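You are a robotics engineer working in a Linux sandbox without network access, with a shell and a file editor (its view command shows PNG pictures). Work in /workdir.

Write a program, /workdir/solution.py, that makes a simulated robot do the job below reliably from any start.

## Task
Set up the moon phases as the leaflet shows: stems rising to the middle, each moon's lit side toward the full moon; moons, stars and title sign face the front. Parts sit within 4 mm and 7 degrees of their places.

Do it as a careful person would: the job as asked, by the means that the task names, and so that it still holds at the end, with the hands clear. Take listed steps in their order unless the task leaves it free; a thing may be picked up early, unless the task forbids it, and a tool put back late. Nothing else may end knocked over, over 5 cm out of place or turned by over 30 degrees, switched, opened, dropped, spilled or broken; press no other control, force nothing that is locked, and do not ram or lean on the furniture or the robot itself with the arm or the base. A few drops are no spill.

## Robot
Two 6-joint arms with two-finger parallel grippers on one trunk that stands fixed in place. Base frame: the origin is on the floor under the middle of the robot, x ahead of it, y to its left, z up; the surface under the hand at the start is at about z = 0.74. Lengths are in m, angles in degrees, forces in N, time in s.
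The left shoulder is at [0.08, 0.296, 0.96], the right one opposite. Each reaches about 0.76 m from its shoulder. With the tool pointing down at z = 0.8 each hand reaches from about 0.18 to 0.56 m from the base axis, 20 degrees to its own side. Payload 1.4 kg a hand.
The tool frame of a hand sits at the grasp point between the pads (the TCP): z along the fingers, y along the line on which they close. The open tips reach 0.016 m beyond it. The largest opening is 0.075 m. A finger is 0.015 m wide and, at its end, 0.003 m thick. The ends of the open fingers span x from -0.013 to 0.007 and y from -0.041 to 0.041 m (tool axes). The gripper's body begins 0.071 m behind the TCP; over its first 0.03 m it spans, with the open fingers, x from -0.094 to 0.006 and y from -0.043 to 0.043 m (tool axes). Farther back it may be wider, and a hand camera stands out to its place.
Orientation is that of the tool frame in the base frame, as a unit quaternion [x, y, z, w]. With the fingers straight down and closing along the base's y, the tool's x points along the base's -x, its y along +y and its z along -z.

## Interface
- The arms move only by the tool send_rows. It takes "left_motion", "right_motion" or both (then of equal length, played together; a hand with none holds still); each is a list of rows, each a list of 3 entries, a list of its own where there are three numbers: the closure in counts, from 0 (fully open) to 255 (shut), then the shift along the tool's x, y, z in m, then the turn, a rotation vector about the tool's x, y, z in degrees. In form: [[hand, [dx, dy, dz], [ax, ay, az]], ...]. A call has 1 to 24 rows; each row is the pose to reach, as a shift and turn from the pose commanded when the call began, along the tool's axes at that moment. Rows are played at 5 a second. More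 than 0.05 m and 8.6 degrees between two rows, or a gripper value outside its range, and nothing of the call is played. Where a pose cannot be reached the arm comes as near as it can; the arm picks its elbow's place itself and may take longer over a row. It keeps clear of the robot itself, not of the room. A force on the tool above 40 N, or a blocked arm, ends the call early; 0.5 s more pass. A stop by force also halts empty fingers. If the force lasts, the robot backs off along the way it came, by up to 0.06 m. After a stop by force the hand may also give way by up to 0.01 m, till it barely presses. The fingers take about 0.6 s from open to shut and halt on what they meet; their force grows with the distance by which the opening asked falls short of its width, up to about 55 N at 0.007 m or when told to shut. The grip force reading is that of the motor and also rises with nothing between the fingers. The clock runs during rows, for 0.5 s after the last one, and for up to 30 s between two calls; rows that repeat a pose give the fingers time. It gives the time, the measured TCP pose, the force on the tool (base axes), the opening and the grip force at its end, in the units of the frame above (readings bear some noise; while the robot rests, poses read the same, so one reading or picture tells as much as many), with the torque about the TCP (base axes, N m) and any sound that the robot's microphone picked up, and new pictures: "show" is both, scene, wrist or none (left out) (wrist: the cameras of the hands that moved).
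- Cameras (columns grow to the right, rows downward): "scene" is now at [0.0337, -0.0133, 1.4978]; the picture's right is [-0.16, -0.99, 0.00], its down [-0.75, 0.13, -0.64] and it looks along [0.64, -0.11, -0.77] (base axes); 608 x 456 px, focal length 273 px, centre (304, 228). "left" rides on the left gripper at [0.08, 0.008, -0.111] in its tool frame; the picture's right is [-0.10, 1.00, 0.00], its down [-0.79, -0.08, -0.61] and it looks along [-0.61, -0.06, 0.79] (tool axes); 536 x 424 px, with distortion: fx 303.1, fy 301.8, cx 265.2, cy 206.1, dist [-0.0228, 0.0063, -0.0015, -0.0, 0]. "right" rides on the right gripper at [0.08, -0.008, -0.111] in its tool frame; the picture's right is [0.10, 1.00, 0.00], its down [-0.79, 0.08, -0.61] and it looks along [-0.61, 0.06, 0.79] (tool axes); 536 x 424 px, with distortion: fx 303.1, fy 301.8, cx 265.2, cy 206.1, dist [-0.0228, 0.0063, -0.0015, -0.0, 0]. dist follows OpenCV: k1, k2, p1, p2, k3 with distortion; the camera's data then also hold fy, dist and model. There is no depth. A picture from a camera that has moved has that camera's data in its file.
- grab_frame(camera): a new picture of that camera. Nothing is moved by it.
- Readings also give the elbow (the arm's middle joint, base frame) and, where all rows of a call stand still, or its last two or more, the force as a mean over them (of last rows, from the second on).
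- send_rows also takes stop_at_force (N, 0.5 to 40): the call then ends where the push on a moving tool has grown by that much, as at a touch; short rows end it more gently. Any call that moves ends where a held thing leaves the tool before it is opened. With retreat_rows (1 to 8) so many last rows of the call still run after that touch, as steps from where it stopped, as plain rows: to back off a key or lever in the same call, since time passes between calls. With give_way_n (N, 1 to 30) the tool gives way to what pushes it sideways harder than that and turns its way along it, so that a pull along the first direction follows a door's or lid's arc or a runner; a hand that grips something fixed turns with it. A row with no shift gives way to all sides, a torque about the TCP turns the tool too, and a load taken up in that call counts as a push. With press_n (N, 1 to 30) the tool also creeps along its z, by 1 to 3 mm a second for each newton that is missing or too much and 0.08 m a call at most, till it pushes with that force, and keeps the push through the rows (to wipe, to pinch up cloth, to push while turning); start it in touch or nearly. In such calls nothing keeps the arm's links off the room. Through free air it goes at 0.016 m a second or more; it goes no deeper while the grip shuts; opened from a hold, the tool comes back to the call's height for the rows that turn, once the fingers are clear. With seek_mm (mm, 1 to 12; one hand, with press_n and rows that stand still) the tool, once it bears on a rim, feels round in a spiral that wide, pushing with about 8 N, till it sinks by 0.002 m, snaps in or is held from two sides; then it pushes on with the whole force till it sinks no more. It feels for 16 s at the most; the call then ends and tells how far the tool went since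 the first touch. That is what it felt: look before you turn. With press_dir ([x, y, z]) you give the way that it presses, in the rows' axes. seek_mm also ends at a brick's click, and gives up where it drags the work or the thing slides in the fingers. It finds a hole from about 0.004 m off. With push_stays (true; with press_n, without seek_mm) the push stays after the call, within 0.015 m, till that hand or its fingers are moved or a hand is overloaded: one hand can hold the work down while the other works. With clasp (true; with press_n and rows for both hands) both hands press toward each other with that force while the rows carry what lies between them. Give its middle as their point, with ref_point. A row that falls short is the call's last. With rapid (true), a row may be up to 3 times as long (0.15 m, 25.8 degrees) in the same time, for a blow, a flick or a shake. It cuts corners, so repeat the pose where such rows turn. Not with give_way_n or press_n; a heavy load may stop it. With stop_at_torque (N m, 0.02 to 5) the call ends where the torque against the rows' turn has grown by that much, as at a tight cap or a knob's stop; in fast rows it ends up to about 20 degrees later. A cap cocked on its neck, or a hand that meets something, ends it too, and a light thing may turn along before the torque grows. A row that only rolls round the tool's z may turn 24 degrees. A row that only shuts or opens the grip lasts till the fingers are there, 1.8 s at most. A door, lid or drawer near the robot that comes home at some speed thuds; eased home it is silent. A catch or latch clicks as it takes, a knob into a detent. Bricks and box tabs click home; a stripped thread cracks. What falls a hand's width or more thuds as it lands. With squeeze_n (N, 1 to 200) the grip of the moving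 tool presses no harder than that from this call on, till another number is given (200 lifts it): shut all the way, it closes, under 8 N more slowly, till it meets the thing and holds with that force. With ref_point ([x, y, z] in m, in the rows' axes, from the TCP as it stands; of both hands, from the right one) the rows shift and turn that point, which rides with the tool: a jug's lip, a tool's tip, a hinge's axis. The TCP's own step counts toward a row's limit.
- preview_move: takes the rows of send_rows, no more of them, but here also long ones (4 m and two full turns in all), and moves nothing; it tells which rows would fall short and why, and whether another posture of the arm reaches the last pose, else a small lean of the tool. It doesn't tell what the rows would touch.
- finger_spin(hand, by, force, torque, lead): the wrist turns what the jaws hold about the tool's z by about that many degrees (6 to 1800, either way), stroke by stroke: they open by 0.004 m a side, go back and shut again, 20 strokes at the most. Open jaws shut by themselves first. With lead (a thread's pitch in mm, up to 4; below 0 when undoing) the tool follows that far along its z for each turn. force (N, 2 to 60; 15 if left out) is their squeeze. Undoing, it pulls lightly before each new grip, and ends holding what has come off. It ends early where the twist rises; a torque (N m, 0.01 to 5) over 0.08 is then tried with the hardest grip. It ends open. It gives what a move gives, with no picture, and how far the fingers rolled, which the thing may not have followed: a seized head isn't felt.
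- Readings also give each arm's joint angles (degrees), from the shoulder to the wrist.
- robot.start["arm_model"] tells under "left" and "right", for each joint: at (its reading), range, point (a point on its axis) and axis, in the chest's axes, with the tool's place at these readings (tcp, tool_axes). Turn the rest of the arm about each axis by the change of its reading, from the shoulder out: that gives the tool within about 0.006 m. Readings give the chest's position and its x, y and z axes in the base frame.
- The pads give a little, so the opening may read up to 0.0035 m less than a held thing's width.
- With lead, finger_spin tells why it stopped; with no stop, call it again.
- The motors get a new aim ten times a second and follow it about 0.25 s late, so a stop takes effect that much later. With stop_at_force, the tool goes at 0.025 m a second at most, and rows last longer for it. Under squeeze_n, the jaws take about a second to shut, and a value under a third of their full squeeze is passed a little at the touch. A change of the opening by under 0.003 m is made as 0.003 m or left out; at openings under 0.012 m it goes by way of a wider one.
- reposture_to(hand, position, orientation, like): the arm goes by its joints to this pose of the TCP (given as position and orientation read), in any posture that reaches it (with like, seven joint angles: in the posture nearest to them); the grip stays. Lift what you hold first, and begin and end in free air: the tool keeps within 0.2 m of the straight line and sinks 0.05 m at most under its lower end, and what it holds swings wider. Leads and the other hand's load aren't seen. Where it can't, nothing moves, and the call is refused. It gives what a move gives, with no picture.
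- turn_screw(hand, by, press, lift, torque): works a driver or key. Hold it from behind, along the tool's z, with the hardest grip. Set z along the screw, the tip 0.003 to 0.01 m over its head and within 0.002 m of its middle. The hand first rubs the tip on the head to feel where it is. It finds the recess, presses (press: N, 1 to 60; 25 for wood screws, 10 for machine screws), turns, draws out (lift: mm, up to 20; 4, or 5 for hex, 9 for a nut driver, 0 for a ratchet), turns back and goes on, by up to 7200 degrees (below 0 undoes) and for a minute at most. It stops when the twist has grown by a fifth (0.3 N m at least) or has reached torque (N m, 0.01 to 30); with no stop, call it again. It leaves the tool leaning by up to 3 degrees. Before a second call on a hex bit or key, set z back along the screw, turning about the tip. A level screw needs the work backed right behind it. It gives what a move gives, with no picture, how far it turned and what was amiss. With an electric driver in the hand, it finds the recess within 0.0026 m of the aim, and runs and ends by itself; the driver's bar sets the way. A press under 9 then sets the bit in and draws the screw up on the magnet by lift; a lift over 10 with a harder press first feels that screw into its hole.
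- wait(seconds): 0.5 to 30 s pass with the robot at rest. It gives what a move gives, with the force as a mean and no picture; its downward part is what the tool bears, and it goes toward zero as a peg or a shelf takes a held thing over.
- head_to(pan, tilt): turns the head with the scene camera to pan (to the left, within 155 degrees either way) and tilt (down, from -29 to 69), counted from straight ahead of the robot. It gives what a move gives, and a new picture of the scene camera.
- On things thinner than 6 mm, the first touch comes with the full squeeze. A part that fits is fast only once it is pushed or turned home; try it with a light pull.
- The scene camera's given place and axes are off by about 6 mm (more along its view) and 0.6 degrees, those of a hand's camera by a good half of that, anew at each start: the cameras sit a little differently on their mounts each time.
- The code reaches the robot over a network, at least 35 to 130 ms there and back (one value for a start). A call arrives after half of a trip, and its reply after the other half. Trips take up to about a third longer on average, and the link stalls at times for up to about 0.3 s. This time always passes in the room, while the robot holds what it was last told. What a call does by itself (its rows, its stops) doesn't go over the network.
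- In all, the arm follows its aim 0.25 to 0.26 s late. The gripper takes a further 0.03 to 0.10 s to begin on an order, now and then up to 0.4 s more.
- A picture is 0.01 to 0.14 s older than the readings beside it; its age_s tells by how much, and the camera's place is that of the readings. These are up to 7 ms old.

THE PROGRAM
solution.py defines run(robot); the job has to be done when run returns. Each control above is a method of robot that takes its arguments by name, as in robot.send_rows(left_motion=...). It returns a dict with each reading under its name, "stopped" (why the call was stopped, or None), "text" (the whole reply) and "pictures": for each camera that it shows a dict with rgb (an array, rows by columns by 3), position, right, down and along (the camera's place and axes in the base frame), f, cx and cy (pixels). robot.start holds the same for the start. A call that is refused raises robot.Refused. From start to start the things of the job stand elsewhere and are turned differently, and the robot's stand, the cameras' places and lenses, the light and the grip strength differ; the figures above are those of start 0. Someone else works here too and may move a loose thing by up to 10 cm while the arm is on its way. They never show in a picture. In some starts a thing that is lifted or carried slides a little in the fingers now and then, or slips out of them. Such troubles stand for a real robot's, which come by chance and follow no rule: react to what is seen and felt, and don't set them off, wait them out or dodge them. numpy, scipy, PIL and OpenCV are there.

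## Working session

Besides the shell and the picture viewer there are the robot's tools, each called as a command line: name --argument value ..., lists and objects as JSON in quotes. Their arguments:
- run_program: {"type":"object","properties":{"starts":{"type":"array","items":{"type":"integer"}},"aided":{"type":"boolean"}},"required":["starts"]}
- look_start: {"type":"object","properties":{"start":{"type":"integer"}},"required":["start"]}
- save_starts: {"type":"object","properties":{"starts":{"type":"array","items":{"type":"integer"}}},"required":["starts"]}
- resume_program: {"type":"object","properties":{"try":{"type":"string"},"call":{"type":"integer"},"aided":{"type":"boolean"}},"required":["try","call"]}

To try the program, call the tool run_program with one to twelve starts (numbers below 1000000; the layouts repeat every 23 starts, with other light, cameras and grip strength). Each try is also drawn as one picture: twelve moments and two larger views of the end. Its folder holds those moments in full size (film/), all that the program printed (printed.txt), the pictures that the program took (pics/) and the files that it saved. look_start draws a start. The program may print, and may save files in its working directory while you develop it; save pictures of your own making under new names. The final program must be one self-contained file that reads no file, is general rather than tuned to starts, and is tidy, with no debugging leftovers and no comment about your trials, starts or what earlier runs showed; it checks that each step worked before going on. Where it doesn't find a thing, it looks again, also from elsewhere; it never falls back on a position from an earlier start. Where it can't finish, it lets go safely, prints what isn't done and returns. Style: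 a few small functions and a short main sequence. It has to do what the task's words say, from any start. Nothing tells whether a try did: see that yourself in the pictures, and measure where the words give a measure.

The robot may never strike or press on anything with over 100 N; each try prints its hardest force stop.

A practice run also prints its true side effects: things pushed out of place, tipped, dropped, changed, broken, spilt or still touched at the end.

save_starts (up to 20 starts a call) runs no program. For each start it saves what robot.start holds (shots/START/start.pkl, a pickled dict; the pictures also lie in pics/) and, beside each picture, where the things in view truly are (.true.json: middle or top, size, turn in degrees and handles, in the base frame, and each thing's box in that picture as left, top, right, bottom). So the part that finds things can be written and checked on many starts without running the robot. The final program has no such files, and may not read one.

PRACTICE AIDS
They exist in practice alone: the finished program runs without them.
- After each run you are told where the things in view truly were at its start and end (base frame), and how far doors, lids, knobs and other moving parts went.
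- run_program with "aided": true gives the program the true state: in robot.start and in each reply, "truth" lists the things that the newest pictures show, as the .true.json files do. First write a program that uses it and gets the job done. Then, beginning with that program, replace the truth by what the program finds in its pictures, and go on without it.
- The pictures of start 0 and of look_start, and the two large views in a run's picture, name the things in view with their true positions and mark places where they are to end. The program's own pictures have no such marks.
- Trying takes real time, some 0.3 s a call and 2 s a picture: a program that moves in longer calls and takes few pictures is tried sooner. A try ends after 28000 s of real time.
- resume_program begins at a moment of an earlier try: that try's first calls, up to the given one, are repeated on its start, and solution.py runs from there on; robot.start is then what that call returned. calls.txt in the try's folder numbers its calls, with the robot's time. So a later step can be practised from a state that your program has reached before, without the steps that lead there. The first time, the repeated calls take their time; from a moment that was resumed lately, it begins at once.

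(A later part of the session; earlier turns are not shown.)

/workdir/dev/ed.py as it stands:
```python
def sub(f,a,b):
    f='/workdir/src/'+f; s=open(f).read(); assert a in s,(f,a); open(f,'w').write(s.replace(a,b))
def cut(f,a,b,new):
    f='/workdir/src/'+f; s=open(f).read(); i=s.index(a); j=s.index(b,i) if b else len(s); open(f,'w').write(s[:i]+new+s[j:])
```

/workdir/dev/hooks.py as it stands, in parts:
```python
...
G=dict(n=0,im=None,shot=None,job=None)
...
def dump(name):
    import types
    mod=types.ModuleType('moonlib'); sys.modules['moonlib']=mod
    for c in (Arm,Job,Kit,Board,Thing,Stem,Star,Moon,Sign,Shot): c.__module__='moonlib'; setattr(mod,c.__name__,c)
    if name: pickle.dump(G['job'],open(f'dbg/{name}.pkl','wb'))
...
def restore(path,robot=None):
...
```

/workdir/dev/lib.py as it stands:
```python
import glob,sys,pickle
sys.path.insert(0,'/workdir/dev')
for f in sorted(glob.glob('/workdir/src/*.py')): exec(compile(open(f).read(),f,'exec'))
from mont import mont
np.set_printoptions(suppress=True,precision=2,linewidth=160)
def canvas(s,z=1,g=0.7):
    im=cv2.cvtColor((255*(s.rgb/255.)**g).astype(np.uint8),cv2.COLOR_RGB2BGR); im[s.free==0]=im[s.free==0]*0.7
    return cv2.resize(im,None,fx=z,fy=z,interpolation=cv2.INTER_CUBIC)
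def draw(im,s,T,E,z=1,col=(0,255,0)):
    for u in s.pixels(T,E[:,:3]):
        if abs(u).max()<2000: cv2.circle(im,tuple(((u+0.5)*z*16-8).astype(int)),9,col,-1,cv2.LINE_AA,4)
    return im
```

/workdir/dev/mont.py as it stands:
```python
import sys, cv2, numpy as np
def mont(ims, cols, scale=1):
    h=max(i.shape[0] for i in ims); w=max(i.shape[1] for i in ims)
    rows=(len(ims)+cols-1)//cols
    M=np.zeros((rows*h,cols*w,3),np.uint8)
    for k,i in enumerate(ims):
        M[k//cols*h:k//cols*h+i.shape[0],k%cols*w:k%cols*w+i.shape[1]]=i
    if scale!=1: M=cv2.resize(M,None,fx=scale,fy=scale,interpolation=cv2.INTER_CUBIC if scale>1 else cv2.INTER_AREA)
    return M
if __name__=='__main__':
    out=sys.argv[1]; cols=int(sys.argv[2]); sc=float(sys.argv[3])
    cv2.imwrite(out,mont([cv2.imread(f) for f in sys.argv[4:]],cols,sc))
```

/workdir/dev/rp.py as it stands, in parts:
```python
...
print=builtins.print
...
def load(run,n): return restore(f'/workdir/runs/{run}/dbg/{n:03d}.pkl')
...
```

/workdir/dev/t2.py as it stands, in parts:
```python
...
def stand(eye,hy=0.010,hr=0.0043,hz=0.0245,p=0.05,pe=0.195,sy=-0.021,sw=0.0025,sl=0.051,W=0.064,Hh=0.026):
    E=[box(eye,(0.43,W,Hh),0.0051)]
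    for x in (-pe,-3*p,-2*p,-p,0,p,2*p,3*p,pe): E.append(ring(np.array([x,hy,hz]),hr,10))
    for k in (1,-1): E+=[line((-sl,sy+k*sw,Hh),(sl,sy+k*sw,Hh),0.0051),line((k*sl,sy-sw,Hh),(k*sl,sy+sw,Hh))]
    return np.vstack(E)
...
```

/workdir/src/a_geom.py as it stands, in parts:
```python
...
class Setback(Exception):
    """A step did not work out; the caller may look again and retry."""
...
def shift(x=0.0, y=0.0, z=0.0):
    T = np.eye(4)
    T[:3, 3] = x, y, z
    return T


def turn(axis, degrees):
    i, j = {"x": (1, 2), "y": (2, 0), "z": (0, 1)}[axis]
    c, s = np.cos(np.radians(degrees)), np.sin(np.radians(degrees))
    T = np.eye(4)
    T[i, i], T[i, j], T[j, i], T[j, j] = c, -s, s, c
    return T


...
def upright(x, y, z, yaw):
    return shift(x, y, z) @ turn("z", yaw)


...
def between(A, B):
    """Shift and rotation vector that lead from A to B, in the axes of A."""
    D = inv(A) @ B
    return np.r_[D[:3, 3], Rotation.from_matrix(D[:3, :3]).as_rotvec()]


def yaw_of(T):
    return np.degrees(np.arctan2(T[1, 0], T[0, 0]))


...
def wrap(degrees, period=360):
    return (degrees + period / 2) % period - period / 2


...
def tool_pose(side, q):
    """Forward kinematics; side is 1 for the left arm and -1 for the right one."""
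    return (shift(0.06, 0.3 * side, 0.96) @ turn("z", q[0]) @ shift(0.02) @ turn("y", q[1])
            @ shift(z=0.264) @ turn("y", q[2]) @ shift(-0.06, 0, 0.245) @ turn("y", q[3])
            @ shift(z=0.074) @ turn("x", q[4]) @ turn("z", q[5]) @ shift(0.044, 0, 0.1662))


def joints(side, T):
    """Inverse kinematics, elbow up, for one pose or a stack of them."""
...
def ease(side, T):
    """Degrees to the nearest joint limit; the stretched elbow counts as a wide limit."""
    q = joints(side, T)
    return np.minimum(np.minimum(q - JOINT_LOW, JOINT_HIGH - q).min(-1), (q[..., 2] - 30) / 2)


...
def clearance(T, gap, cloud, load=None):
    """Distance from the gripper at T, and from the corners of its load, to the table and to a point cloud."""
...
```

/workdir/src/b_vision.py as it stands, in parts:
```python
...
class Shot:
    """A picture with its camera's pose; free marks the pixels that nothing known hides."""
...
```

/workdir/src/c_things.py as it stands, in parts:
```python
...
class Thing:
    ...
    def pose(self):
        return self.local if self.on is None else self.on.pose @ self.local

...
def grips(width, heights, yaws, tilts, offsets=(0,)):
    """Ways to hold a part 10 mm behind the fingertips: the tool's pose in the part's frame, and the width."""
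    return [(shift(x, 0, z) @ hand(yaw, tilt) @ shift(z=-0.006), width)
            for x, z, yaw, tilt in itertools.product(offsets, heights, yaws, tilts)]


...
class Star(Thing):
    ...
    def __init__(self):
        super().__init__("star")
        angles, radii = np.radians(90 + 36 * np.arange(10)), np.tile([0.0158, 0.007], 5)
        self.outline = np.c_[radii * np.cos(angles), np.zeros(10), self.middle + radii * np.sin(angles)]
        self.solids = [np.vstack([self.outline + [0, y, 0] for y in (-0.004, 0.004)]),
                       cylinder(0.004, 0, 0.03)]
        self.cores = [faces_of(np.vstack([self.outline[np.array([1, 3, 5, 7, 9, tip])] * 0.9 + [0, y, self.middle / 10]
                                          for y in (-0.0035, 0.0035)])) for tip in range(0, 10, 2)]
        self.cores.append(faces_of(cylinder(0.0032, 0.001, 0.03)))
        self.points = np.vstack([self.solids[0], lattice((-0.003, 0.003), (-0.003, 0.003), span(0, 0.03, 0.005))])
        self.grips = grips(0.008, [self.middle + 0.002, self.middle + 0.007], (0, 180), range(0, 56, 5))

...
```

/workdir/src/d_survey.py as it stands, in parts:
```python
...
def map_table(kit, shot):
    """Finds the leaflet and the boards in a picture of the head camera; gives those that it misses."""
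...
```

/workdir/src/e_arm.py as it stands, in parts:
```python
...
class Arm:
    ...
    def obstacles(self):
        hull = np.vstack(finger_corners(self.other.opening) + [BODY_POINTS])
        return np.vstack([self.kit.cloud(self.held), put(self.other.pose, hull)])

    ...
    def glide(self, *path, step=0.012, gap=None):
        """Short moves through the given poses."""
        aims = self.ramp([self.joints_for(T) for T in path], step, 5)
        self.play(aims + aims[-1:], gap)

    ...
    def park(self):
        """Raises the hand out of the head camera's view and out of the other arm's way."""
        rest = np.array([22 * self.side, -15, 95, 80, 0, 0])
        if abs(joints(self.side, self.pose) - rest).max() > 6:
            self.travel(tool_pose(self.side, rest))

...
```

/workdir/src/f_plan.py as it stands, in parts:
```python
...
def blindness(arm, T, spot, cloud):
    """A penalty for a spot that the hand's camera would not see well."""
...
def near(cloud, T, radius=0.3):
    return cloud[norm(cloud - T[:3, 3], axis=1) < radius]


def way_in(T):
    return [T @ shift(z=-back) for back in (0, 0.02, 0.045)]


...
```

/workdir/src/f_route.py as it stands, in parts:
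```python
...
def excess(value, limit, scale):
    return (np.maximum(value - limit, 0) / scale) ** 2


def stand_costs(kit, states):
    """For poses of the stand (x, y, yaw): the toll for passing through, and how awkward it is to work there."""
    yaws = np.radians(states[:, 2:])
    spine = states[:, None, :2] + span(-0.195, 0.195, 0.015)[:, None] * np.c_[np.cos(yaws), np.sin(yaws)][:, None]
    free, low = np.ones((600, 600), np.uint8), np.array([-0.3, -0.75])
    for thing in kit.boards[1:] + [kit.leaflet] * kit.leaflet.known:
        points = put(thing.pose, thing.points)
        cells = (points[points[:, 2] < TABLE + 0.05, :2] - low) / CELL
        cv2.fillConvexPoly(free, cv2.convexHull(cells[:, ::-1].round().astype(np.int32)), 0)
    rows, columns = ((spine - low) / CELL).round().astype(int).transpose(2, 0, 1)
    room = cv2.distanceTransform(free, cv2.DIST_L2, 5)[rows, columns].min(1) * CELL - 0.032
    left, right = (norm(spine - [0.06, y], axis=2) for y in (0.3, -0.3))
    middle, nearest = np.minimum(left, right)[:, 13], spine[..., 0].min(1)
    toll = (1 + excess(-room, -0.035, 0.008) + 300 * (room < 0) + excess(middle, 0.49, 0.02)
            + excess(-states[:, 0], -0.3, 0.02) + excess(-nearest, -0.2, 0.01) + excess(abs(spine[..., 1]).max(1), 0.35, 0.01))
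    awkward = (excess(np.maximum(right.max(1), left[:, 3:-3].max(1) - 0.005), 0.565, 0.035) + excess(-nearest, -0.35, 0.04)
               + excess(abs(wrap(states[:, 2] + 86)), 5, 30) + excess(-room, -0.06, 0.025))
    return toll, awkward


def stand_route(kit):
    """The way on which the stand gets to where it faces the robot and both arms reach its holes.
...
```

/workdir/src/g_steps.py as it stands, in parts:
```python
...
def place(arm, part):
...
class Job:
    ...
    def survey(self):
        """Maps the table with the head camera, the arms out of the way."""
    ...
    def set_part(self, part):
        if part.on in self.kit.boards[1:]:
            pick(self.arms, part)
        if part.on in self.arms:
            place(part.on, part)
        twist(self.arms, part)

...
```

View /workdir/v/a.png

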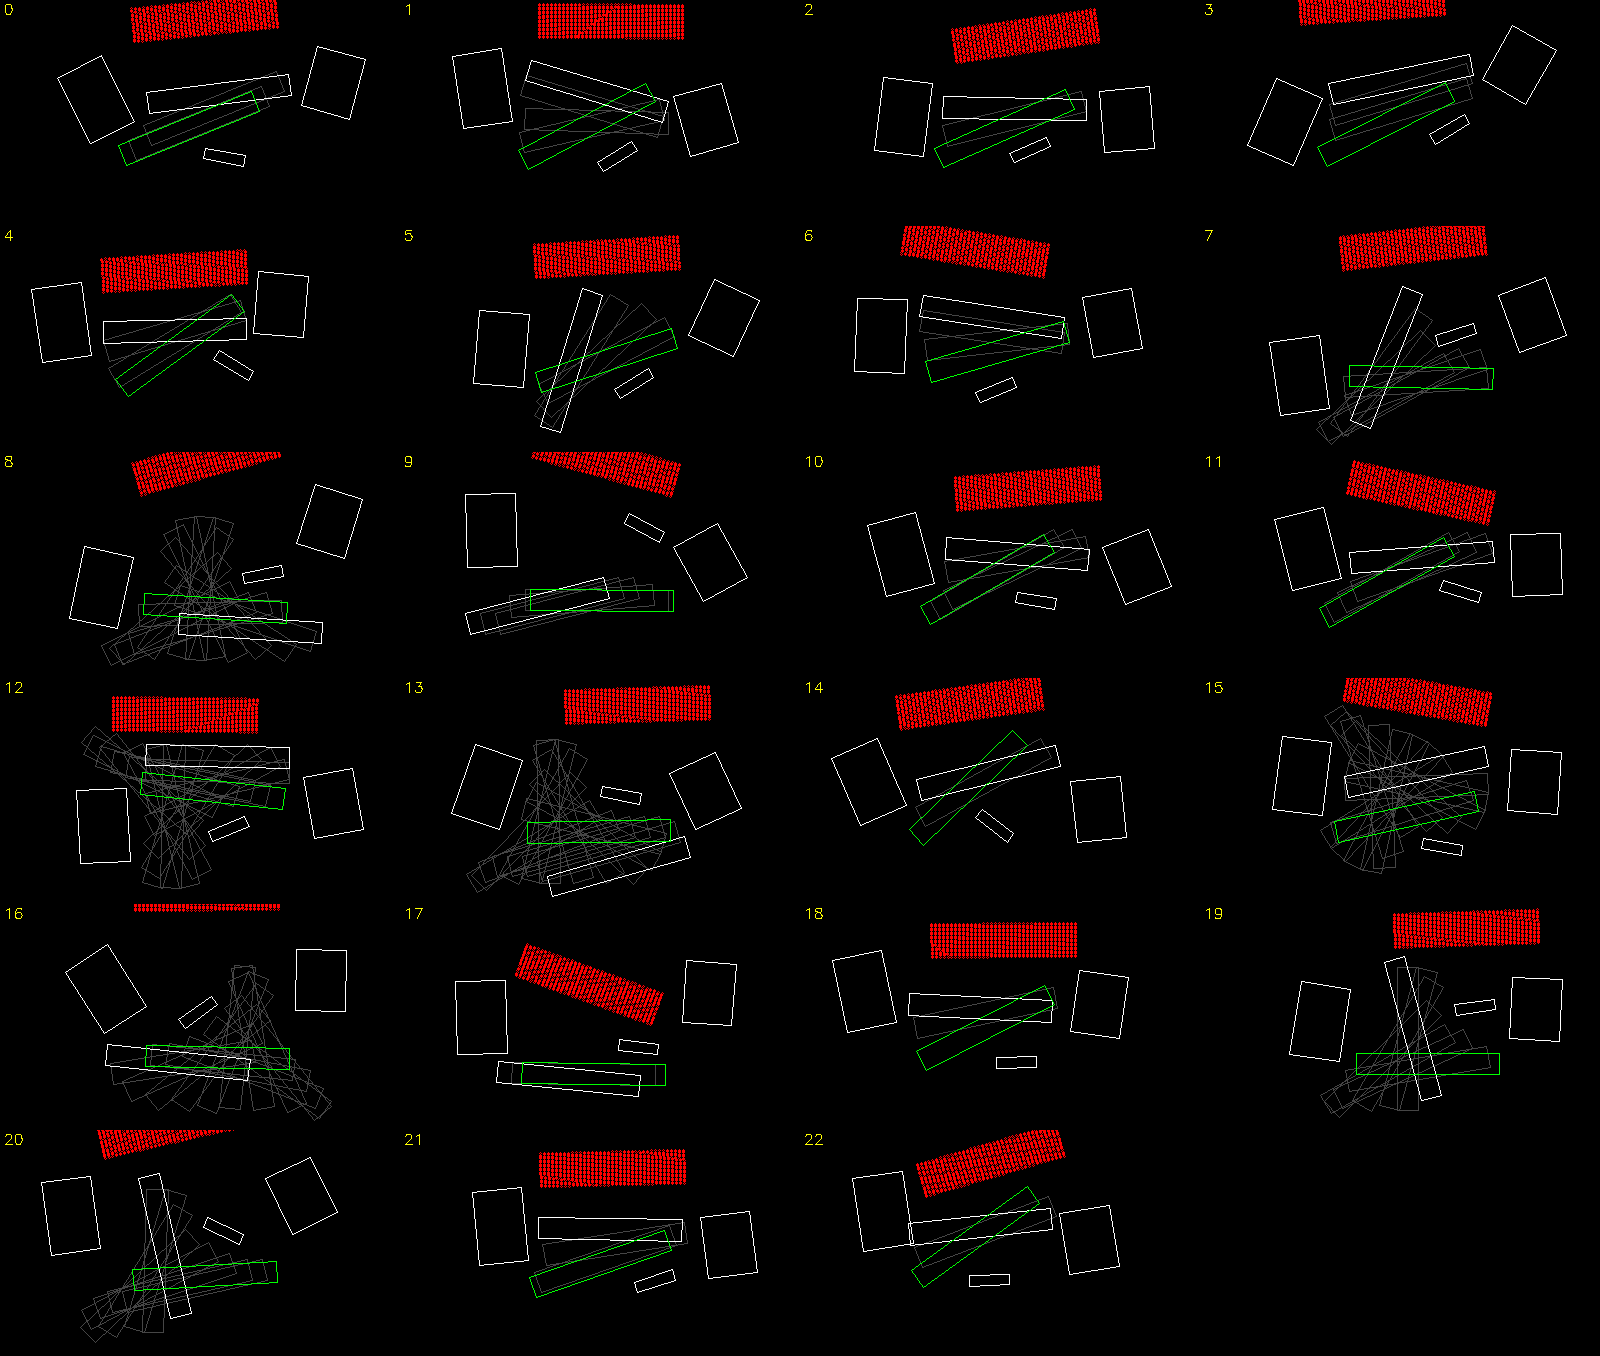

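```bash
cd /workdir && cat > dev/t19.py <<'EOF'
exec(open('/workdir/dev/rp.py').read())
import types
o=pickle.load(open('/workdir/shots/0/start.pkl','rb')); j=Job(types.SimpleNamespace(start=o)); k=j.kit; L,R=j.arms
FIX=FIXTURES[:]; FIXTURES[:]=[np.array([[9,9,9.]])]
k.stand.local=upright(0.4,0,TABLE,-90)
for s in k.stars: s.grips=s.grips+grips(0.030,[0.045],(90,-90),range(0,56,5))
YAWS=np.arange(-180,180,10)
def table(part,present):
    for p in k.parts: p.on,p.local=(k.stand,p.place) if p in present else (None,None)
    cloud=near(k.cloud(part,part.stem),k.stand.pose@part.place); out=[]
    for g,w in part.grips:
        row=[]
        for y in (YAWS if part.period and not part.lean else [0]):
            T=k.stand.pose@part.place@turn('z',y)@turn('x',part.lean)@g
            c=min((clearance(P,w+SPARE,cloud)+0.002)/0.011 for P in way_in(T))
            row.append(c)
        out.append(row)
    return np.array(out)
def scores(part,C,S,side,over):
    ys=YAWS if not part.lean else [0]
    T=np.array([[S@part.place@turn('z',y)@turn('x',part.lean)@g for y in ys] for g,w in part.grips])
    e=np.minimum(ease(side,T),ease(side,T@shift(z=-0.045)))
    if over: e=np.minimum(e,ease(side,shift(z=part.depth+0.015)@T))
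    return np.minimum(np.minimum(e/10,1.3),C)
def value(part,C,S,side):
    p=scores(part,C,S,side,True).max(0)
    if not part.period or part.lean: return p.max()
    t=np.vstack([scores(part,C,S,s,False) for s in (1,-1)]); edge=np.minimum(t,np.roll(t,-1,1)).max(0)
    v=np.where(wrap(YAWS,part.period)==0,9.,-9.)
    for _ in range(36): v=np.maximum(v,np.maximum(np.minimum(edge,np.roll(v,-1)),np.roll(np.minimum(edge,v),1)))
    return np.minimum(p,v).max()
M=k.moons; allm=k.stems+M
ops={'farstar':(k.stars[0],allm,-1),'nearstar':(k.stars[1],allm,-1),'farcres':(M[5],k.stems+M[:5],1),'farcres1':(M[5],k.stems,1),'farhalf':(M[3],k.stems+M[:3],1),'farhalf1':(M[3],k.stems+[M[5]],1),
 'nearcres':(M[6],k.stems+M[:6],1),'full':(M[0],k.stems,1),'full1':(M[0],k.stems+M[1:],1),'gib':(M[1],k.stems+M[:1],1),'gib1':(M[1],k.stems+M[3:],1),'signR':(k.sign,allm+k.stars,-1),'signL':(k.sign,allm+k.stars,1)}
X,Y,A=np.arange(0.28,0.53,0.03),np.arange(-0.09,0.10,0.03),np.arange(-100,-49,10)
res={}
for n,(p,pres,side) in ops.items():
    C=table(p,pres); res[n]=np.array([[[value(p,C,upright(x,y,TABLE,a),side) for y in Y] for x in X] for a in A]); print(n,res[n].max().round(2),flush=True)
pickle.dump((X,Y,A,res),open('/workdir/v/reach.pkl','wb'))
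EOF
time python dev/t19.py
cat > dev/t20.py <<'EOF'
import pickle,numpy as np,sys
X,Y,A,res=pickle.load(open('/workdir/v/reach.pkl','rb'))
for names in sys.argv[1:]:
    v=np.min([res[n] for n in names.split(',')],0); print(names); print('     '+'|'.join(f'{a:^21}' for a in A))
    for i in range(len(X))[::-1]: print('%.2f '%X[i]+'|'.join(''.join('%3d'%max(-1,round(t*10)) for t in v[a,i,::-1]) for a in range(len(A))))
EOF
python dev/t20.py farstar nearstar farcres farcres1 farhalf,gib,full,nearcres farhalf1,gib1,full1 signR signL
```

```text
farstar 1.3
nearstar 1.3
farcres 1.3
farcres1 1.3
farhalf 1.3
farhalf1 1.3
nearcres 1.3
full 1.3
full1 1.3
gib 1.3
gib1 1.3
signR 0.67
signL 0.67
farstar
             -100         |         -90         |         -80         |         -70         |         -60         |         -50         
0.52  -1 -1 -1 -1 -1 -1 -1| -1 -1 -1  3  6  8  8| -1 -1  3  6  8  9  9|  0  6  8  9  9  9  9|  7  8  8  8  9 10 11|  7  7  8  9 10 12 13
0.49  -1 -1 -1  0  3  6  8| -1 -1  0  3  6  8  9| -1  3  6  8  9  9  9|  3  6  8  8  9  9  9|  7  7  7  7  8 10 11|  5  5  8  9 10 10 13
0.46  -1 -1 -1  3  6  6  8| -1  0  3  6  8  9  9|  0  3  6  8  9  9  9|  6  7  7  7  8  8  9|  5  5  5  8  8  8 11|  5  8  8  9  9 12 13
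0.43  -1 -1  0  3  6  8  9| -1  0  4  6  8  9  9|  3  6  8  8  8  8  9|  6  6  6  6  7  8  8|  5  5  5  8  8  8 13|  5  8  8  9  9 13 13
0.40  -1  0  3  6  6  8  9|  0  3  6  8  8  9  9|  3  6  7  7  7  7  8|  5  5  5  5  5  8 11|  4  4  5  8  8 11 13|  5  7  7  7 12 13 13
0.37  -1  0  3  6  8  8  9|  0  3  6  7  7  8  8|  3  6  5  5  5  6  9|  5  5  5  5  6  9 13|  3  3  5  8  9 13 13|  4  4  4  7 13 13 13
0.34  -1  1  3  6  8  8  9|  2  4  6  6  6  7  9|  5  5  5  5  5  8 11|  3  3  3  3  6 10 13|  3  3  4  5 10 13 13|  1  1  4 10 13 13 13
0.31   0  3  5  6  7  7  9|  3  6  5  5  5  6 11|  4  3  3  3  6  9 13|  3  3  3  6  7 13 13|  1  1  2  5 13 13 13| -1 -1  5 13 13 13 13
0.28   0  3  6  6  6  7 11|  3  5  5  5  6  9 13|  3  3  3  5  8 11 13|  3  3  3  4  8 13 13|  0 -1  1  6 13 13 13| -1 -1  5 13 13 13 13
nearstar
             -100         |         -90         |         -80         |         -70         |         -60         |         -50         
0.52  13 13 13 13 13 13 13| 13 13 13 13 13 13 13| -1 -1 -1  1  4  5  5| -1 -1 -1 -1 -1 -1 -1| -1 -1 -1 -1 -1 -1 -1| -1 -1 -1 -1 -1 -1 -1
0.49  13 13 13 13 13 13 13| 13 13 13 13 13 13 13| 10 11 12 13 13 13 13| -1 -1 -1  0  4  5  5| -1 -1 -1 -1 -1 -1 -1| -1 -1 -1 -1 -1 -1 -1
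0.46  13 13 13 13 13 13 13| 13 13 13 13 13 13 13| 13 13 13 13 13 13 13| -1  4  8 11 12 13 13| -1 -1 -1  1  5  5  5| -1 -1 -1 -1 -1 -1 -1
0.43  13 13 13 13 13 13 13| 13 13 13 13 13 13 13| 13 13 13 13 13 13 13| 11 13 13 13 13 13 13| -1  3  5  8 10 12 13| -1 -1 -1  3  5  4  5
0.40  13 13 13 13 13 13 13| 13 13 13 13 13 13 13| 13 13 13 13 13 13 13| 13 13 13 13 13 13 13|  7 12 13 13 13 13 13| -1  3  5  6  9 11 12
0.37  13 13 13 13 13 13 13| 13 13 13 13 13 13 13| 13 13 13 13 13 13 13| 13 13 13 13 13 13 13| 13 13 13 13 13 13 13|  5  9 13 13 13 13 13
0.34  13 13 13 13 13 13 13| 13 13 13 13 13 13 13| 13 13 13 13 13 13 13| 13 13 13 13 13 13 13| 13 13 13 13 13 13 13| 13 13 13 13 13 13 13
0.31  13 13 13 13 13 13 13| 13 13 13 13 13 13 13| 13 13 13 13 13 13 13| 13 13 13 13 13 13 13| 13 13 13 13 13 13 13| 13 13 13 13 13 13 13
0.28  12 11  9  9 10 13 13| 13 13 13 13 13 13 13| 13 13 13 13 13 13 13| 13 13 13 13 13 13 13| 13 13 13 13 13 13 13| 13 13 13 13 13 13 13
farcres
             -100         |         -90         |         -80         |         -70         |         -60         |         -50         
0.52  11 11 11 11 11  8  2| 11 11 11 10  7  3 -1| -1 -1 -1 -1 -1 -1 -1| -1 -1 -1 -1 -1 -1 -1| -1 -1 -1 -1 -1 -1 -1| -1 -1 -1 -1 -1 -1 -1
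0.49  11 11 11 11 11 10  7| 11 11 11 11 10  7  1| 10  9  9 10  7  3 -1| -1 -1 -1 -1 -1 -1 -1| -1 -1 -1 -1 -1 -1 -1| -1 -1 -1 -1 -1 -1 -1
0.46  12 11 11 11 11 11 10| 11 11 11 11 11 10  6| 11 11 11 10  9  6 -1| -1 -1  3  7  6  2 -1| -1 -1 -1 -1  3 -1 -1| -1 -1 -1 -1 -1 -1 -1
0.43  13 12 11 11 11 11 10| 12 11 11 11 11 10  7| 12 11 11 11 10  7  3|  9 11 11 10  7  4 -1| -1 -1  4  7  4  1 -1| -1 -1 -1  2  4  0 -1
0.40  13 13 12 11 11 11 11| 13 12 11 11 11 11 10| 13 12 11 11 10  9  7| 12 11 11 10  9  7  3|  3  9 10  9  7  4  0|  1 -1  6  7  6  4 -1
0.37  13 13 13 12 11 11 11| 13 13 12 11 11 11 10| 13 13 12 11 11 10  7| 13 12 11 11 10  7  4| 12 12 11 10  8  6  4|  6  9 10  8  6  6  4
0.34  13 13 13 12 11 11 11| 13 13 13 12 11 11 10| 13 13 12 12 11 10  7| 13 13 12 11 10  8  6| 13 13 12 10  8  7  6| 12 13 12 10  8  6  5
0.31  13 13 13 13 12 11 11| 13 13 13 13 12 11 10| 13 13 13 12 11 10  9| 13 13 13 12 10 10  7| 13 13 13 12 10  8  6| 13 13 13 12 10  8  6
0.28  13 13 13 13 12 11 11| 13 13 13 13 12 11 11| 13 13 13 13 12 10 10| 13 13 13 13 12 10  8| 13 13 13 12 11  9  7| 13 13 13 12 11 10  8
farcres1
             -100         |         -90         |         -80         |         -70         |         -60         |         -50         
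0.52  13 13 13 13 13 12  3| 13 13 13 13 13  5 -1| 13 13 13 13  8 -1 -1| 13 13 13 11  2 -1 -1| 13 13 13  7 -1 -1 -1| 13 13 11  4 -1 -1 -1
0.49  13 13 13 13 13 13 11| 13 13 13 13 13 13  4| 13 13 13 13 13  8 -1| 13 13 13 13 11  3 -1| 13 13 13 13  9 -1 -1| 13 13 13 13  6 -1 -1
0.46  13 13 13 13 13 13 13| 13 13 13 13 13 13 11| 13 13 13 13 13 13  7| 13 13 13 13 13 11  2| 13 13 13 13 13  9 -1| 13 13 13 13 13  6 -1
0.43  13 13 13 13 13 13 13| 13 13 13 13 13 13 13| 13 13 13 13 13 13 13| 13 13 13 13 13 13 10| 13 13 13 13 13 13  8| 13 13 13 13 13 13  5
0.40  13 13 13 13 13 13 13| 13 13 13 13 13 13 13| 13 13 13 13 13 13 13| 13 13 13 13 13 13 13| 13 13 13 13 13 13 13| 13 13 13 13 13 13 12
0.37  13 13 13 13 13 13 13| 13 13 13 13 13 13 13| 13 13 13 13 13 13 13| 13 13 13 13 13 13 13| 13 13 13 13 13 13 13| 13 13 13 13 13 13 13
0.34  13 13 13 13 13 13 13| 13 13 13 13 13 13 13| 13 13 13 13 13 13 13| 13 13 13 13 13 13 13| 13 13 13 13 13 13 13| 13 13 13 13 13 13 13
0.31  13 13 13 13 13 13 13| 13 13 13 13 13 13 13| 13 13 13 13 13 13 13| 13 13 13 13 13 13 13| 13 13 13 13 13 13 13| 13 13 13 13 13 13 13
0.28  13 13 13 13 13 13 13| 13 13 13 13 13 13 13| 13 13 13 13 13 13 13| 13 13 13 13 13 13 13| 13 13 13 13 13 13 13| 13 13 13 13 13 13 13
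farhalf,gib,full,nearcres
             -100         |         -90         |         -80         |         -70         |         -60         |         -50         
0.52   3 -1 -1 -1 -1 -1 -1| 11 11 11 11 11 10  6|  2 -1 -1 -1 -1 -1 -1|  2 -1 -1 -1 -1 -1 -1|  2 -1 -1 -1 -1 -1 -1|  2 -1 -1 -1 -1 -1 -1
0.49  11 11 11 10  9  9 10| 11 11 11 11 11 11  9| 10 11 11 10 10  9  6|  9  3  2 -1 -1 -1  3|  8  3  2 -1 -1 -1 -1|  8  3  2 -1 -1  0 -1
0.46  13 12 11 11 11 11 11| 13 11 11 11 11 11 10| 12 11 11 11 11 10  7| 11 10  7  3  7  7  4| 11 10  7  3  3  5  2| 11 10  7  3  5  4  0
0.43  13 13 12 11 11 11 11| 13 13 12 11 11 11 11| 13 13 11 11 11 11 10| 13 13 11 11 10 10  7| 13 12 11  9 10  7  4| 13 11 11  8  7  6  4
0.40  13 13 13 12 11 11 11| 13 13 13 12 11 11 11| 13 13 13 11 11 11 10| 13 13 13 11 11 10  7| 13 13 13 11 10  8  6| 13 13 13 11  8  6  6
0.37  13 13 13 13 12 11 11| 13 13 13 13 12 11 11| 13 13 13 13 11 11 10| 13 13 13 13 11 10  9| 13 13 13 13 11  9  7| 13 13 13 13 11  8  6
0.34  13 13 13 13 13 12 11| 13 13 13 13 13 11 11| 13 13 13 13 13 11 11| 13 13 13 13 13 11 10| 13 13 13 13 13 11  8| 13 13 13 13 13 11  8
0.31  13 13 13 13 13 13 11| 13 13 13 13 13 13 11| 13 13 13 13 13 13 11| 13 13 13 13 13 12 11| 13 13 13 13 13 12 11| 11 13 13 13 13 12 11
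0.28  13 13 13 13 13 13 12| 13 13 13 13 13 13 11| 13 13 13 13 13 13 11| 13 13 13 13 13 13 11| 11 12 13 13 13 13 11| 11 11 13 13 13 13 11
farhalf1,gib1,full1
             -100         |         -90         |         -80         |         -70         |         -60         |         -50         
0.52  13 13 13 13 13 13 13| 13 13 13 13 13 13 10| 13 11  7  7  4  4  4| 13 13  9  7  4  4  2| 13 13 10  7  5  4 -1| 13 13 11  7  7  4 -1
0.49  13 13 13 13 13 13 13| 13 13 13 13 13 13 13| 13 13 13 11 10  9  7| 13 13 13 12  7  6  4| 13 13 13 13  8  7  9| 13 13 13 13  9  9  8
0.46  13 13 13 13 13 13 13| 13 13 13 13 13 13 13| 13 13 13 13 13 13 13| 13 13 13 13 13  9 12| 13 13 13 13 13 11 13| 13 13 13 13 13 13 13
0.43  13 13 13 13 13 13 13| 13 13 13 13 13 13 13| 13 13 13 13 13 13 13| 13 13 13 13 13 13 13| 13 13 13 13 13 13 13| 13 13 13 13 13 13 13
0.40  13 13 13 13 13 13 13| 13 13 13 13 13 13 13| 13 13 13 13 13 13 13| 13 13 13 13 13 13 13| 13 13 13 13 13 13 13| 13 13 13 13 13 13 13
0.37  13 13 13 13 13 13 13| 13 13 13 13 13 13 13| 13 13 13 13 13 13 13| 13 13 13 13 13 13 13| 13 13 13 13 13 13 13| 13 13 13 13 13 13 13
0.34  13 13 13 13 13 13 13| 13 13 13 13 13 13 13| 13 13 13 13 13 13 13| 13 13 13 13 13 13 13| 13 13 13 13 13 13 13| 13 13 13 13 13 13 13
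0.31  13 13 13 13 13 13 13| 13 13 13 13 13 13 13| 13 13 13 13 13 13 13| 13 13 13 13 13 13 13| 13 13 13 13 13 13 13| 13 13 13 13 13 13 13
0.28  13 13 13 13 13 13 13| 13 13 13 13 13 13 13| 13 13 13 13 13 13 13| 13 13 13 13 13 13 13| 13 13 13 13 13 13 13| 13 13 13 13 13 13 13
signR
             -100         |         -90         |         -80         |         -70         |         -60         |         -50         
0.52   6  6  7  7  7  7  7|  6  6  7  7  7  7  7|  6  7  7  7  7  7  7|  7  7  7  7  7  7  7|  5  7  7  7  7  7  7| -1  7  7  7  7  7  7
0.49   6  7  7  7  7  7  7|  7  7  7  7  7  7  7|  7  7  7  7  7  7  7|  7  7  7  7  7  7  7|  7  7  7  7  7  7  7|  7  7  7  7  7  7  7
0.46   7  7  7  7  7  7  7|  7  7  7  7  7  7  7|  7  7  7  7  7  7  7|  7  7  7  7  7  7  7|  7  7  7  7  7  7  7|  7  7  7  7  7  7  7
0.43   7  7  7  7  7  7  7|  7  7  7  7  7  7  7|  7  7  7  7  7  7  7|  7  7  7  7  7  7  7|  7  7  7  7  7  7  7|  7  7  7  7  7  7  7
0.40   7  7  7  7  7  7  7|  7  7  7  7  7  7  7|  7  7  7  7  7  7  7|  7  7  7  7  7  7  7|  7  7  7  7  7  7  7|  7  7  7  7  7  7  7
0.37   7  7  7  7  7  7  7|  7  7  7  7  7  7  7|  7  7  7  7  7  7  7|  7  7  7  7  7  7  7|  7  7  7  7  7  7  7|  7  7  7  7  7  7  7
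0.34   7  7  7  7  7  7  7|  7  7  7  7  7  7  7|  7  7  7  7  7  7  7|  7  7  7  7  7  7  7|  7  7  7  7  7  7  7|  7  7  7  7  7  7  7
0.31   7  7  7  7  7  7  7|  7  7  7  7  7  7  7|  7  7  7  7  7  7  7|  7  7  7  7  7  7  7|  7  7  7  7  7  7  7|  7  7  7  7  7  7  7
0.28   7  7  7  7  7  7  7|  7  7  7  7  7  7  7|  7  7  7  7  7  7  7|  7  7  7  7  7  7  7|  7  7  7  7  7  7  7|  7  7  7  7  7  7  7
signL
             -100         |         -90         |         -80         |         -70         |         -60         |         -50         
0.52   7  7  7  7  7  7  6|  7  7  7  7  7  6  6|  7  7  7  7  7  6  6|  7  7  7  7  7  6  6|  7  7  7  7  6  6  5|  7  7  7  6  6  6  5
0.49   7  7  7  7  7  7  7|  7  7  7  7  7  7  7|  7  7  7  7  7  7  6|  7  7  7  7  7  7  6|  7  7  7  7  7  6  6|  7  7  7  7  6  6  6
0.46   7  7  7  7  7  7  7|  7  7  7  7  7  7  7|  7  7  7  7  7  7  7|  7  7  7  7  7  7  7|  7  7  7  7  7  7  6|  7  7  7  7  7  6  6
0.43   7  7  7  7  7  7  7|  7  7  7  7  7  7  7|  7  7  7  7  7  7  7|  7  7  7  7  7  7  7|  7  7  7  7  7  7  7|  7  7  7  7  7  7  6
0.40   7  7  7  7  7  7  7|  7  7  7  7  7  7  7|  7  7  7  7  7  7  7|  7  7  7  7  7  7  7|  7  7  7  7  7  7  7|  7  7  7  7  7  7  7
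0.37   7  7  7  7  7  7  7|  7  7  7  7  7  7  7|  7  7  7  7  7  7  7|  7  7  7  7  7  7  7|  7  7  7  7  7  7  7|  7  7  7  7  7  7  7
0.34   7  7  7  7  7  7  7|  7  7  7  7  7  7  7|  7  7  7  7  7  7  7|  7  7  7  7  7  7  7|  7  7  7  7  7  7  7|  7  7  7  7  7  7  7
0.31   7  7  7  7  7  7  7|  7  7  7  7  7  7  7|  7  7  7  7  7  7  7|  7  7  7  7  7  7  7|  7  7  7  7  7  7  7|  7  7  7  7  7  7  7
0.28   7  7  7  7  7  7  7|  7  7  7  7  7  7  7|  7  7  7  7  7  7  7|  7  7  7  7  7  7  7|  7  7  7  7  7  7  7|  7  7  7  7  7  7  7
real	7m38.160s
user	7m32.135s
sys	0m0.088s
```

```bash
cd /workdir && ls v | head -50; python - <<'EOF'
import cv2,glob,numpy as np
best=[]
for f in glob.glob('/workdir/runs/028_start1*/pics/*t.png')[::3]:
    im=cv2.imread(f); w=(im.min(2)>170).mean(); best.append((w,f))
best.sort(reverse=True); print(best[:8])
ims=[cv2.resize(cv2.rotate(cv2.imread(f),cv2.ROTATE_180),None,fx=1.4,fy=1.4,interpolation=cv2.INTER_CUBIC) for w,f in best[:12:3]]
cv2.imwrite('/workdir/v/a.png',np.vstack([np.hstack(ims[:2]),np.hstack(ims[2:])]))
EOF
```

```text
a.png
b.png
reach.pkl
[(np.float64(0.2583823218811602), '/workdir/runs/028_start14/pics/192_right.png'), (np.float64(0.25276330611095466), '/workdir/runs/028_start14/pics/271_right.png'), (np.float64(0.24561743170937764), '/workdir/runs/028_start14/pics/908_right.png'), (np.float64(0.23815474514221346), '/workdir/runs/028_start14/pics/204_right.png'), (np.float64(0.23770592790763165), '/workdir/runs/028_start14/pics/949_right.png'), (np.float64(0.2361878696141932), '/workdir/runs/028_start14/pics/677_right.png'), (np.float64(0.23382937904815546), '/workdir/runs/028_start14/pics/942_right.png'), (np.float64(0.23169529709940861), '/workdir/runs/028_start14/pics/880_right.png')]
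```

View /workdir/v/a.png

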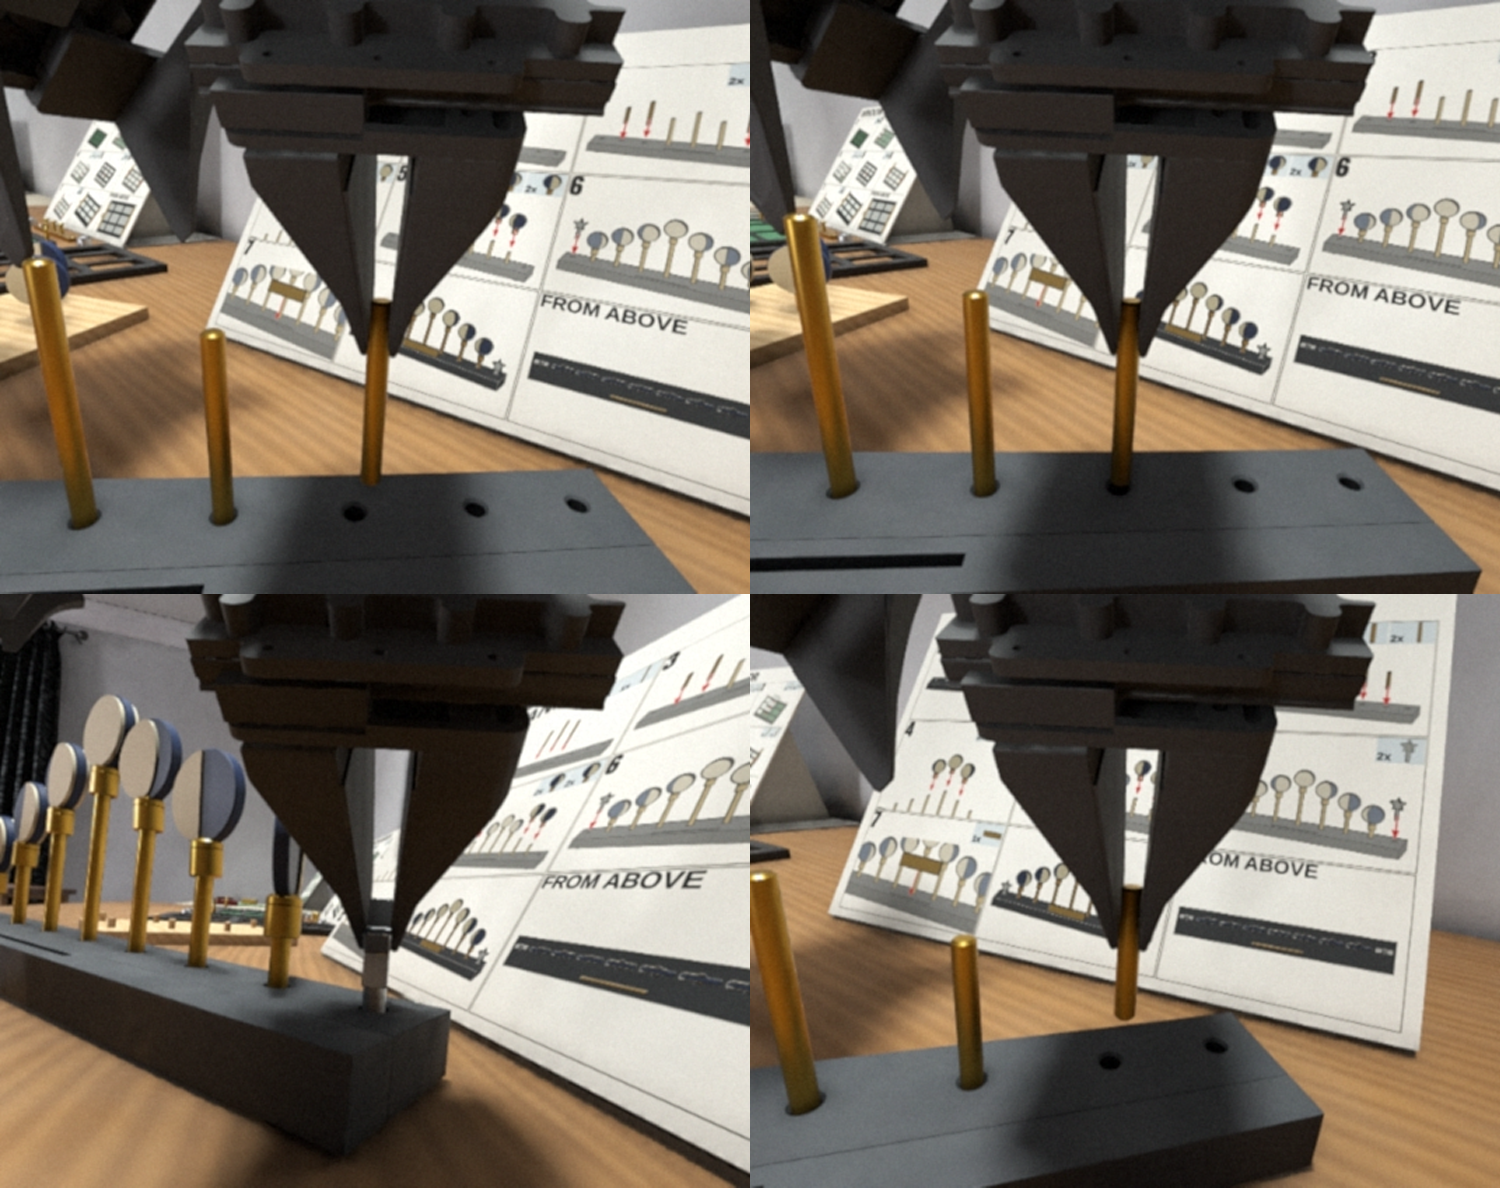

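```bash
cd /workdir && cat > /tmp/e.py <<'EOF'
exec(open('/workdir/dev/ed.py').read())
cut('f_route.py','    awkward = (excess','    return toll','''    own_end = np.maximum(left.min(1), right.min(1))
    awkward = (excess(right.max(1), 0.57, 0.04) + excess(left[:, 3:-3].max(1), 0.58, 0.04) + excess(own_end, 0.43, 0.03)
               + excess(-nearest, -0.35, 0.04) + excess(abs(wrap(states[:, 2] + 85)), 5, 12) + excess(-room, -0.06, 0.025))
''')
sub('c_things.py','''        self.grips = grips(0.008, [self.middle + 0.002, self.middle + 0.007], (0, 180), range(0, 56, 5))''','''        self.grips = grips(0.008, [self.middle + 0.002, self.middle + 0.007], (0, 180), range(0, 56, 5))''')
EOF
python /tmp/e.py
cat > dev/dry.py <<'EOF'
exec(open('/workdir/dev/lib.py').read()); exec(open('/workdir/dev/hooks.py').read())
import types,json,time
OUT=[]
def print(*a,**k):
    t=' '.join(map(str,a))
    if VERB or t.startswith(('SETBACK','LOST','   tight','!')): OUT.append(t[:140])
VERB=os.environ.get('V')
Arm.log=lambda *a:None
def play(self,aims,gap=None,**o):
    self.gap=self.gap if gap is None else min(gap,OPEN)
    self.opening=self.gap if self.gap>0 else G['width']
    for T in aims:
        if norm(between(T,tool_pose(self.side,joints(self.side,T))))>1e-3 or ease(self.side,T)<-1: raise Setback(f'{self.name} out of reach')
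        self.aim=self.read=T
    G['rows']+=len(aims)
Arm.play=play; Arm.locate=lambda *a,**k:None
measure_standing=lambda *a,**k:None; measure_held=lambda *a,**k:True
_grasp=grasp
def grasp(arm,part,grip,width,*a,**k):
    G['width']=width; G['grasps']+=1; G['part']=part.name; return _grasp(arm,part,grip,width,*a,**k)
def slot_in(arm,sign,yaw,attempt):
    arm.glide(arm.kit.stand.pose@sign.place@turn('x',sign.lean)@inv(sign.local)); return True
_watch=watch
def watch(arm,spot,*a):
    _watch(arm,spot,*a); cam=[(x.pose@x.mount)[:3,3]-spot for x in (arm,arm.other)]
    ang=abs(wrap(np.degrees(np.arctan2(cam[0][1],cam[0][0])-np.arctan2(cam[1][1],cam[1][0])))); ob=arm.obstacles()
    b,c=blindness(arm,arm.pose,spot,ob),clearance(arm.pose,OPEN,ob)
    print('!' if not 40<ang<140 or b>0.3 or c<0.015 else ' ','watch',G['part'],arm.name,'angle %.0f dist %.2f blind %.1f clear %.3f ease %.0f'%(ang,norm(cam[0]),b,c,ease(arm.side,arm.pose)))
_pt,_pw=plan_transfer,plan_twist
def plan_transfer(arms,part):
    r=_pt(arms,part)
    if arms[0].merit<0.1: print('! transfer',part.name,part.place[0,3],'%.2f'%arms[0].merit)
    return r
def plan_twist(arms,part,angle):
    r=_pw(arms,part,angle)
    if arms[0].merit<-0.5: print('! twist',part.name,part.place[0,3],'%.2f'%arms[0].merit)
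    return r
def fake(st):
    o=pickle.load(open(f'/workdir/shots/{st}/start.pkl','rb')); j=Job(types.SimpleNamespace(start=o)); k=j.kit; G['job']=j
    map_table(k,Shot(o['pictures']['scene']))
    f=sorted(glob.glob(f'/workdir/runs/0[12]*_start{st}/dbg/001.pkl'))
    if f and st!=10:
        for g in f[::-1]:
            try: old=restore(g).kit
            except Exception: continue
            if all(p.on is not old.stand for p in old.parts):
                for a,b in zip(old.boards[1:]+[old.leaflet],k.boards[1:]+[k.leaflet]): b.local=a.local; b.points=a.points
                break
    T=json.load(open(f'/workdir/shots/{st}/pics/000_scene.true.json')); T=T if isinstance(T,list) else T['things']
    s=[t for t in T if t['name']=='slate stand'][0]; k.stand.local=upright(*s['centre'][:2],TABLE,s['yaw'])
    ms=[t for t in T if 'moon' in t['name'] and 'rack' not in t['name']]
    for m in k.moons:
        c=[t for t in ms if t['name']==m.name]
        if c: ms.remove(c[0]); m.on,m.local=k.moon_rack,inv(k.moon_rack.pose)@upright(*c[0]['centre'][:2],TABLE+0.014,c[0]['yaw'])
    G['job']=j; j.survey=lambda:[a.park() for a in j.arms]
    return j
if __name__=='__main__':
  for st in map(int,sys.argv[1:]):
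    t0=time.time(); OUT.clear(); G.update(rows=0,grasps=0); j=fake(st); k=j.kit
    j.survey(); route,gain=stand_route(k)
    if gain>1.5: k.stand.local=route[-1]
    for p in k.parts:
        if not p.known: continue
        try: j.set_part(p)
        except Setback as e:
            print('SETBACK',p.name,e); p.on,p.local=k.stand,p.place
    builtins.print(f'== {st} stand {k.stand.pose[:2,3]} {yaw_of(k.stand.pose):.0f} gain {gain:.1f} grasps {G["grasps"]} rows {G["rows"]} t {time.time()-t0:.0f}',*OUT,sep='\n',flush=True)
EOF
export OMP_NUM_THREADS=1 OPENBLAS_NUM_THREADS=1; (python dev/dry.py 4 6 > /tmp/d1.txt 2>&1 &  python dev/dry.py 14 11 > /tmp/d2.txt 2>&1; wait); cat /tmp/d1.txt /tmp/d2.txt
```

```text
== 4 stand [0.28 0.04] -93 gain 10.4 grasps 19 rows 2195 t 35
! watch 116 mm stem left angle 146 dist 0.30 blind 0.0 clear 0.036 ease 21
! watch 94 mm stem left angle 135 dist 0.26 blind 0.7 clear 0.033 ease 11
! watch 94 mm stem left angle 145 dist 0.26 blind 0.0 clear 0.034 ease 15
   tight way left -0.002965425831492282
! watch 72 mm stem left angle 119 dist 0.30 blind 0.0 clear 0.009 ease 31
! watch 72 mm stem left angle 143 dist 0.26 blind 0.0 clear 0.033 ease 20
! watch 50 mm stem left angle 147 dist 0.30 blind 0.9 clear 0.028 ease 39
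! watch 50 mm stem left angle 142 dist 0.30 blind 0.0 clear 0.034 ease 10
   tight way right -0.0034548360368206257
! watch gibbous moon right angle 147 dist 0.30 blind 0.0 clear 0.033 ease 27
   tight way right -0.003454836036820709
   tight way right -0.004856498388647271
   tight way right -0.016131340209188206
   tight way right -0.010232424148833474
   tight way right -0.006149919633555295
   tight way right -0.03276950015870572
! watch crescent moon right angle 108 dist 0.26 blind 0.1 clear 0.000 ease 16
   tight way right -0.036111755161086695
! watch crescent moon right angle 127 dist 0.30 blind 0.0 clear 0.007 ease 27
SETBACK star no grip takes the star to its place
! watch star left angle 156 dist 0.30 blind 0.0 clear 0.014 ease 43
   tight way left -0.0367000004564533
SETBACK title sign left out of reach
== 6 stand [0.42 0.01] -74 gain 18.1 grasps 22 rows 2486 t 29
SETBACK crescent moon left out of reach
   tight way left -0.00546017550834022
! transfer star -0.195 -0.13
   tight way left -0.006945375991171527
   tight way right -0.02137815935564431
! watch title sign right angle 113 dist 0.30 blind 0.0 clear 0.007 ease 12
== 14 stand [0.45 0.03] -81 gain 13.2 grasps 22 rows 2535 t 30
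! transfer star -0.195 -0.04
   tight way right -0.013527891047444257
! watch title sign right angle 114 dist 0.30 blind 0.0 clear 0.006 ease 16
== 11 stand [0.3  0.04] -90 gain 6.1 grasps 21 rows 2420 t 35
! watch 94 mm stem left angle 124 dist 0.30 blind 0.6 clear 0.031 ease 20
! watch 94 mm stem left angle 145 dist 0.30 blind 0.0 clear 0.030 ease 23
! watch 72 mm stem left angle 95 dist 0.30 blind 0.0 clear 0.014 ease 34
! watch 72 mm stem left angle 144 dist 0.30 blind 0.0 clear 0.040 ease 11
! watch 50 mm stem left angle 142 dist 0.30 blind 0.0 clear 0.038 ease 13
   tight way right -0.0058013954022843595
   tight way right -0.0058013954022843595
   tight way right -0.012505349220898673
   tight way right -0.012827152207135449
   tight way right -0.011948598997065048
   tight way left -0.002076560007865028
! watch crescent moon right angle 106 dist 0.30 blind 0.2 clear 0.013 ease 14
SETBACK star no grip takes the star to its place
! watch star left angle 146 dist 0.30 blind 0.0 clear 0.016 ease 41
   tight way left -0.009294306341611873
! watch title sign left angle 148 dist 0.30 blind 0.7 clear 0.011 ease 7
```

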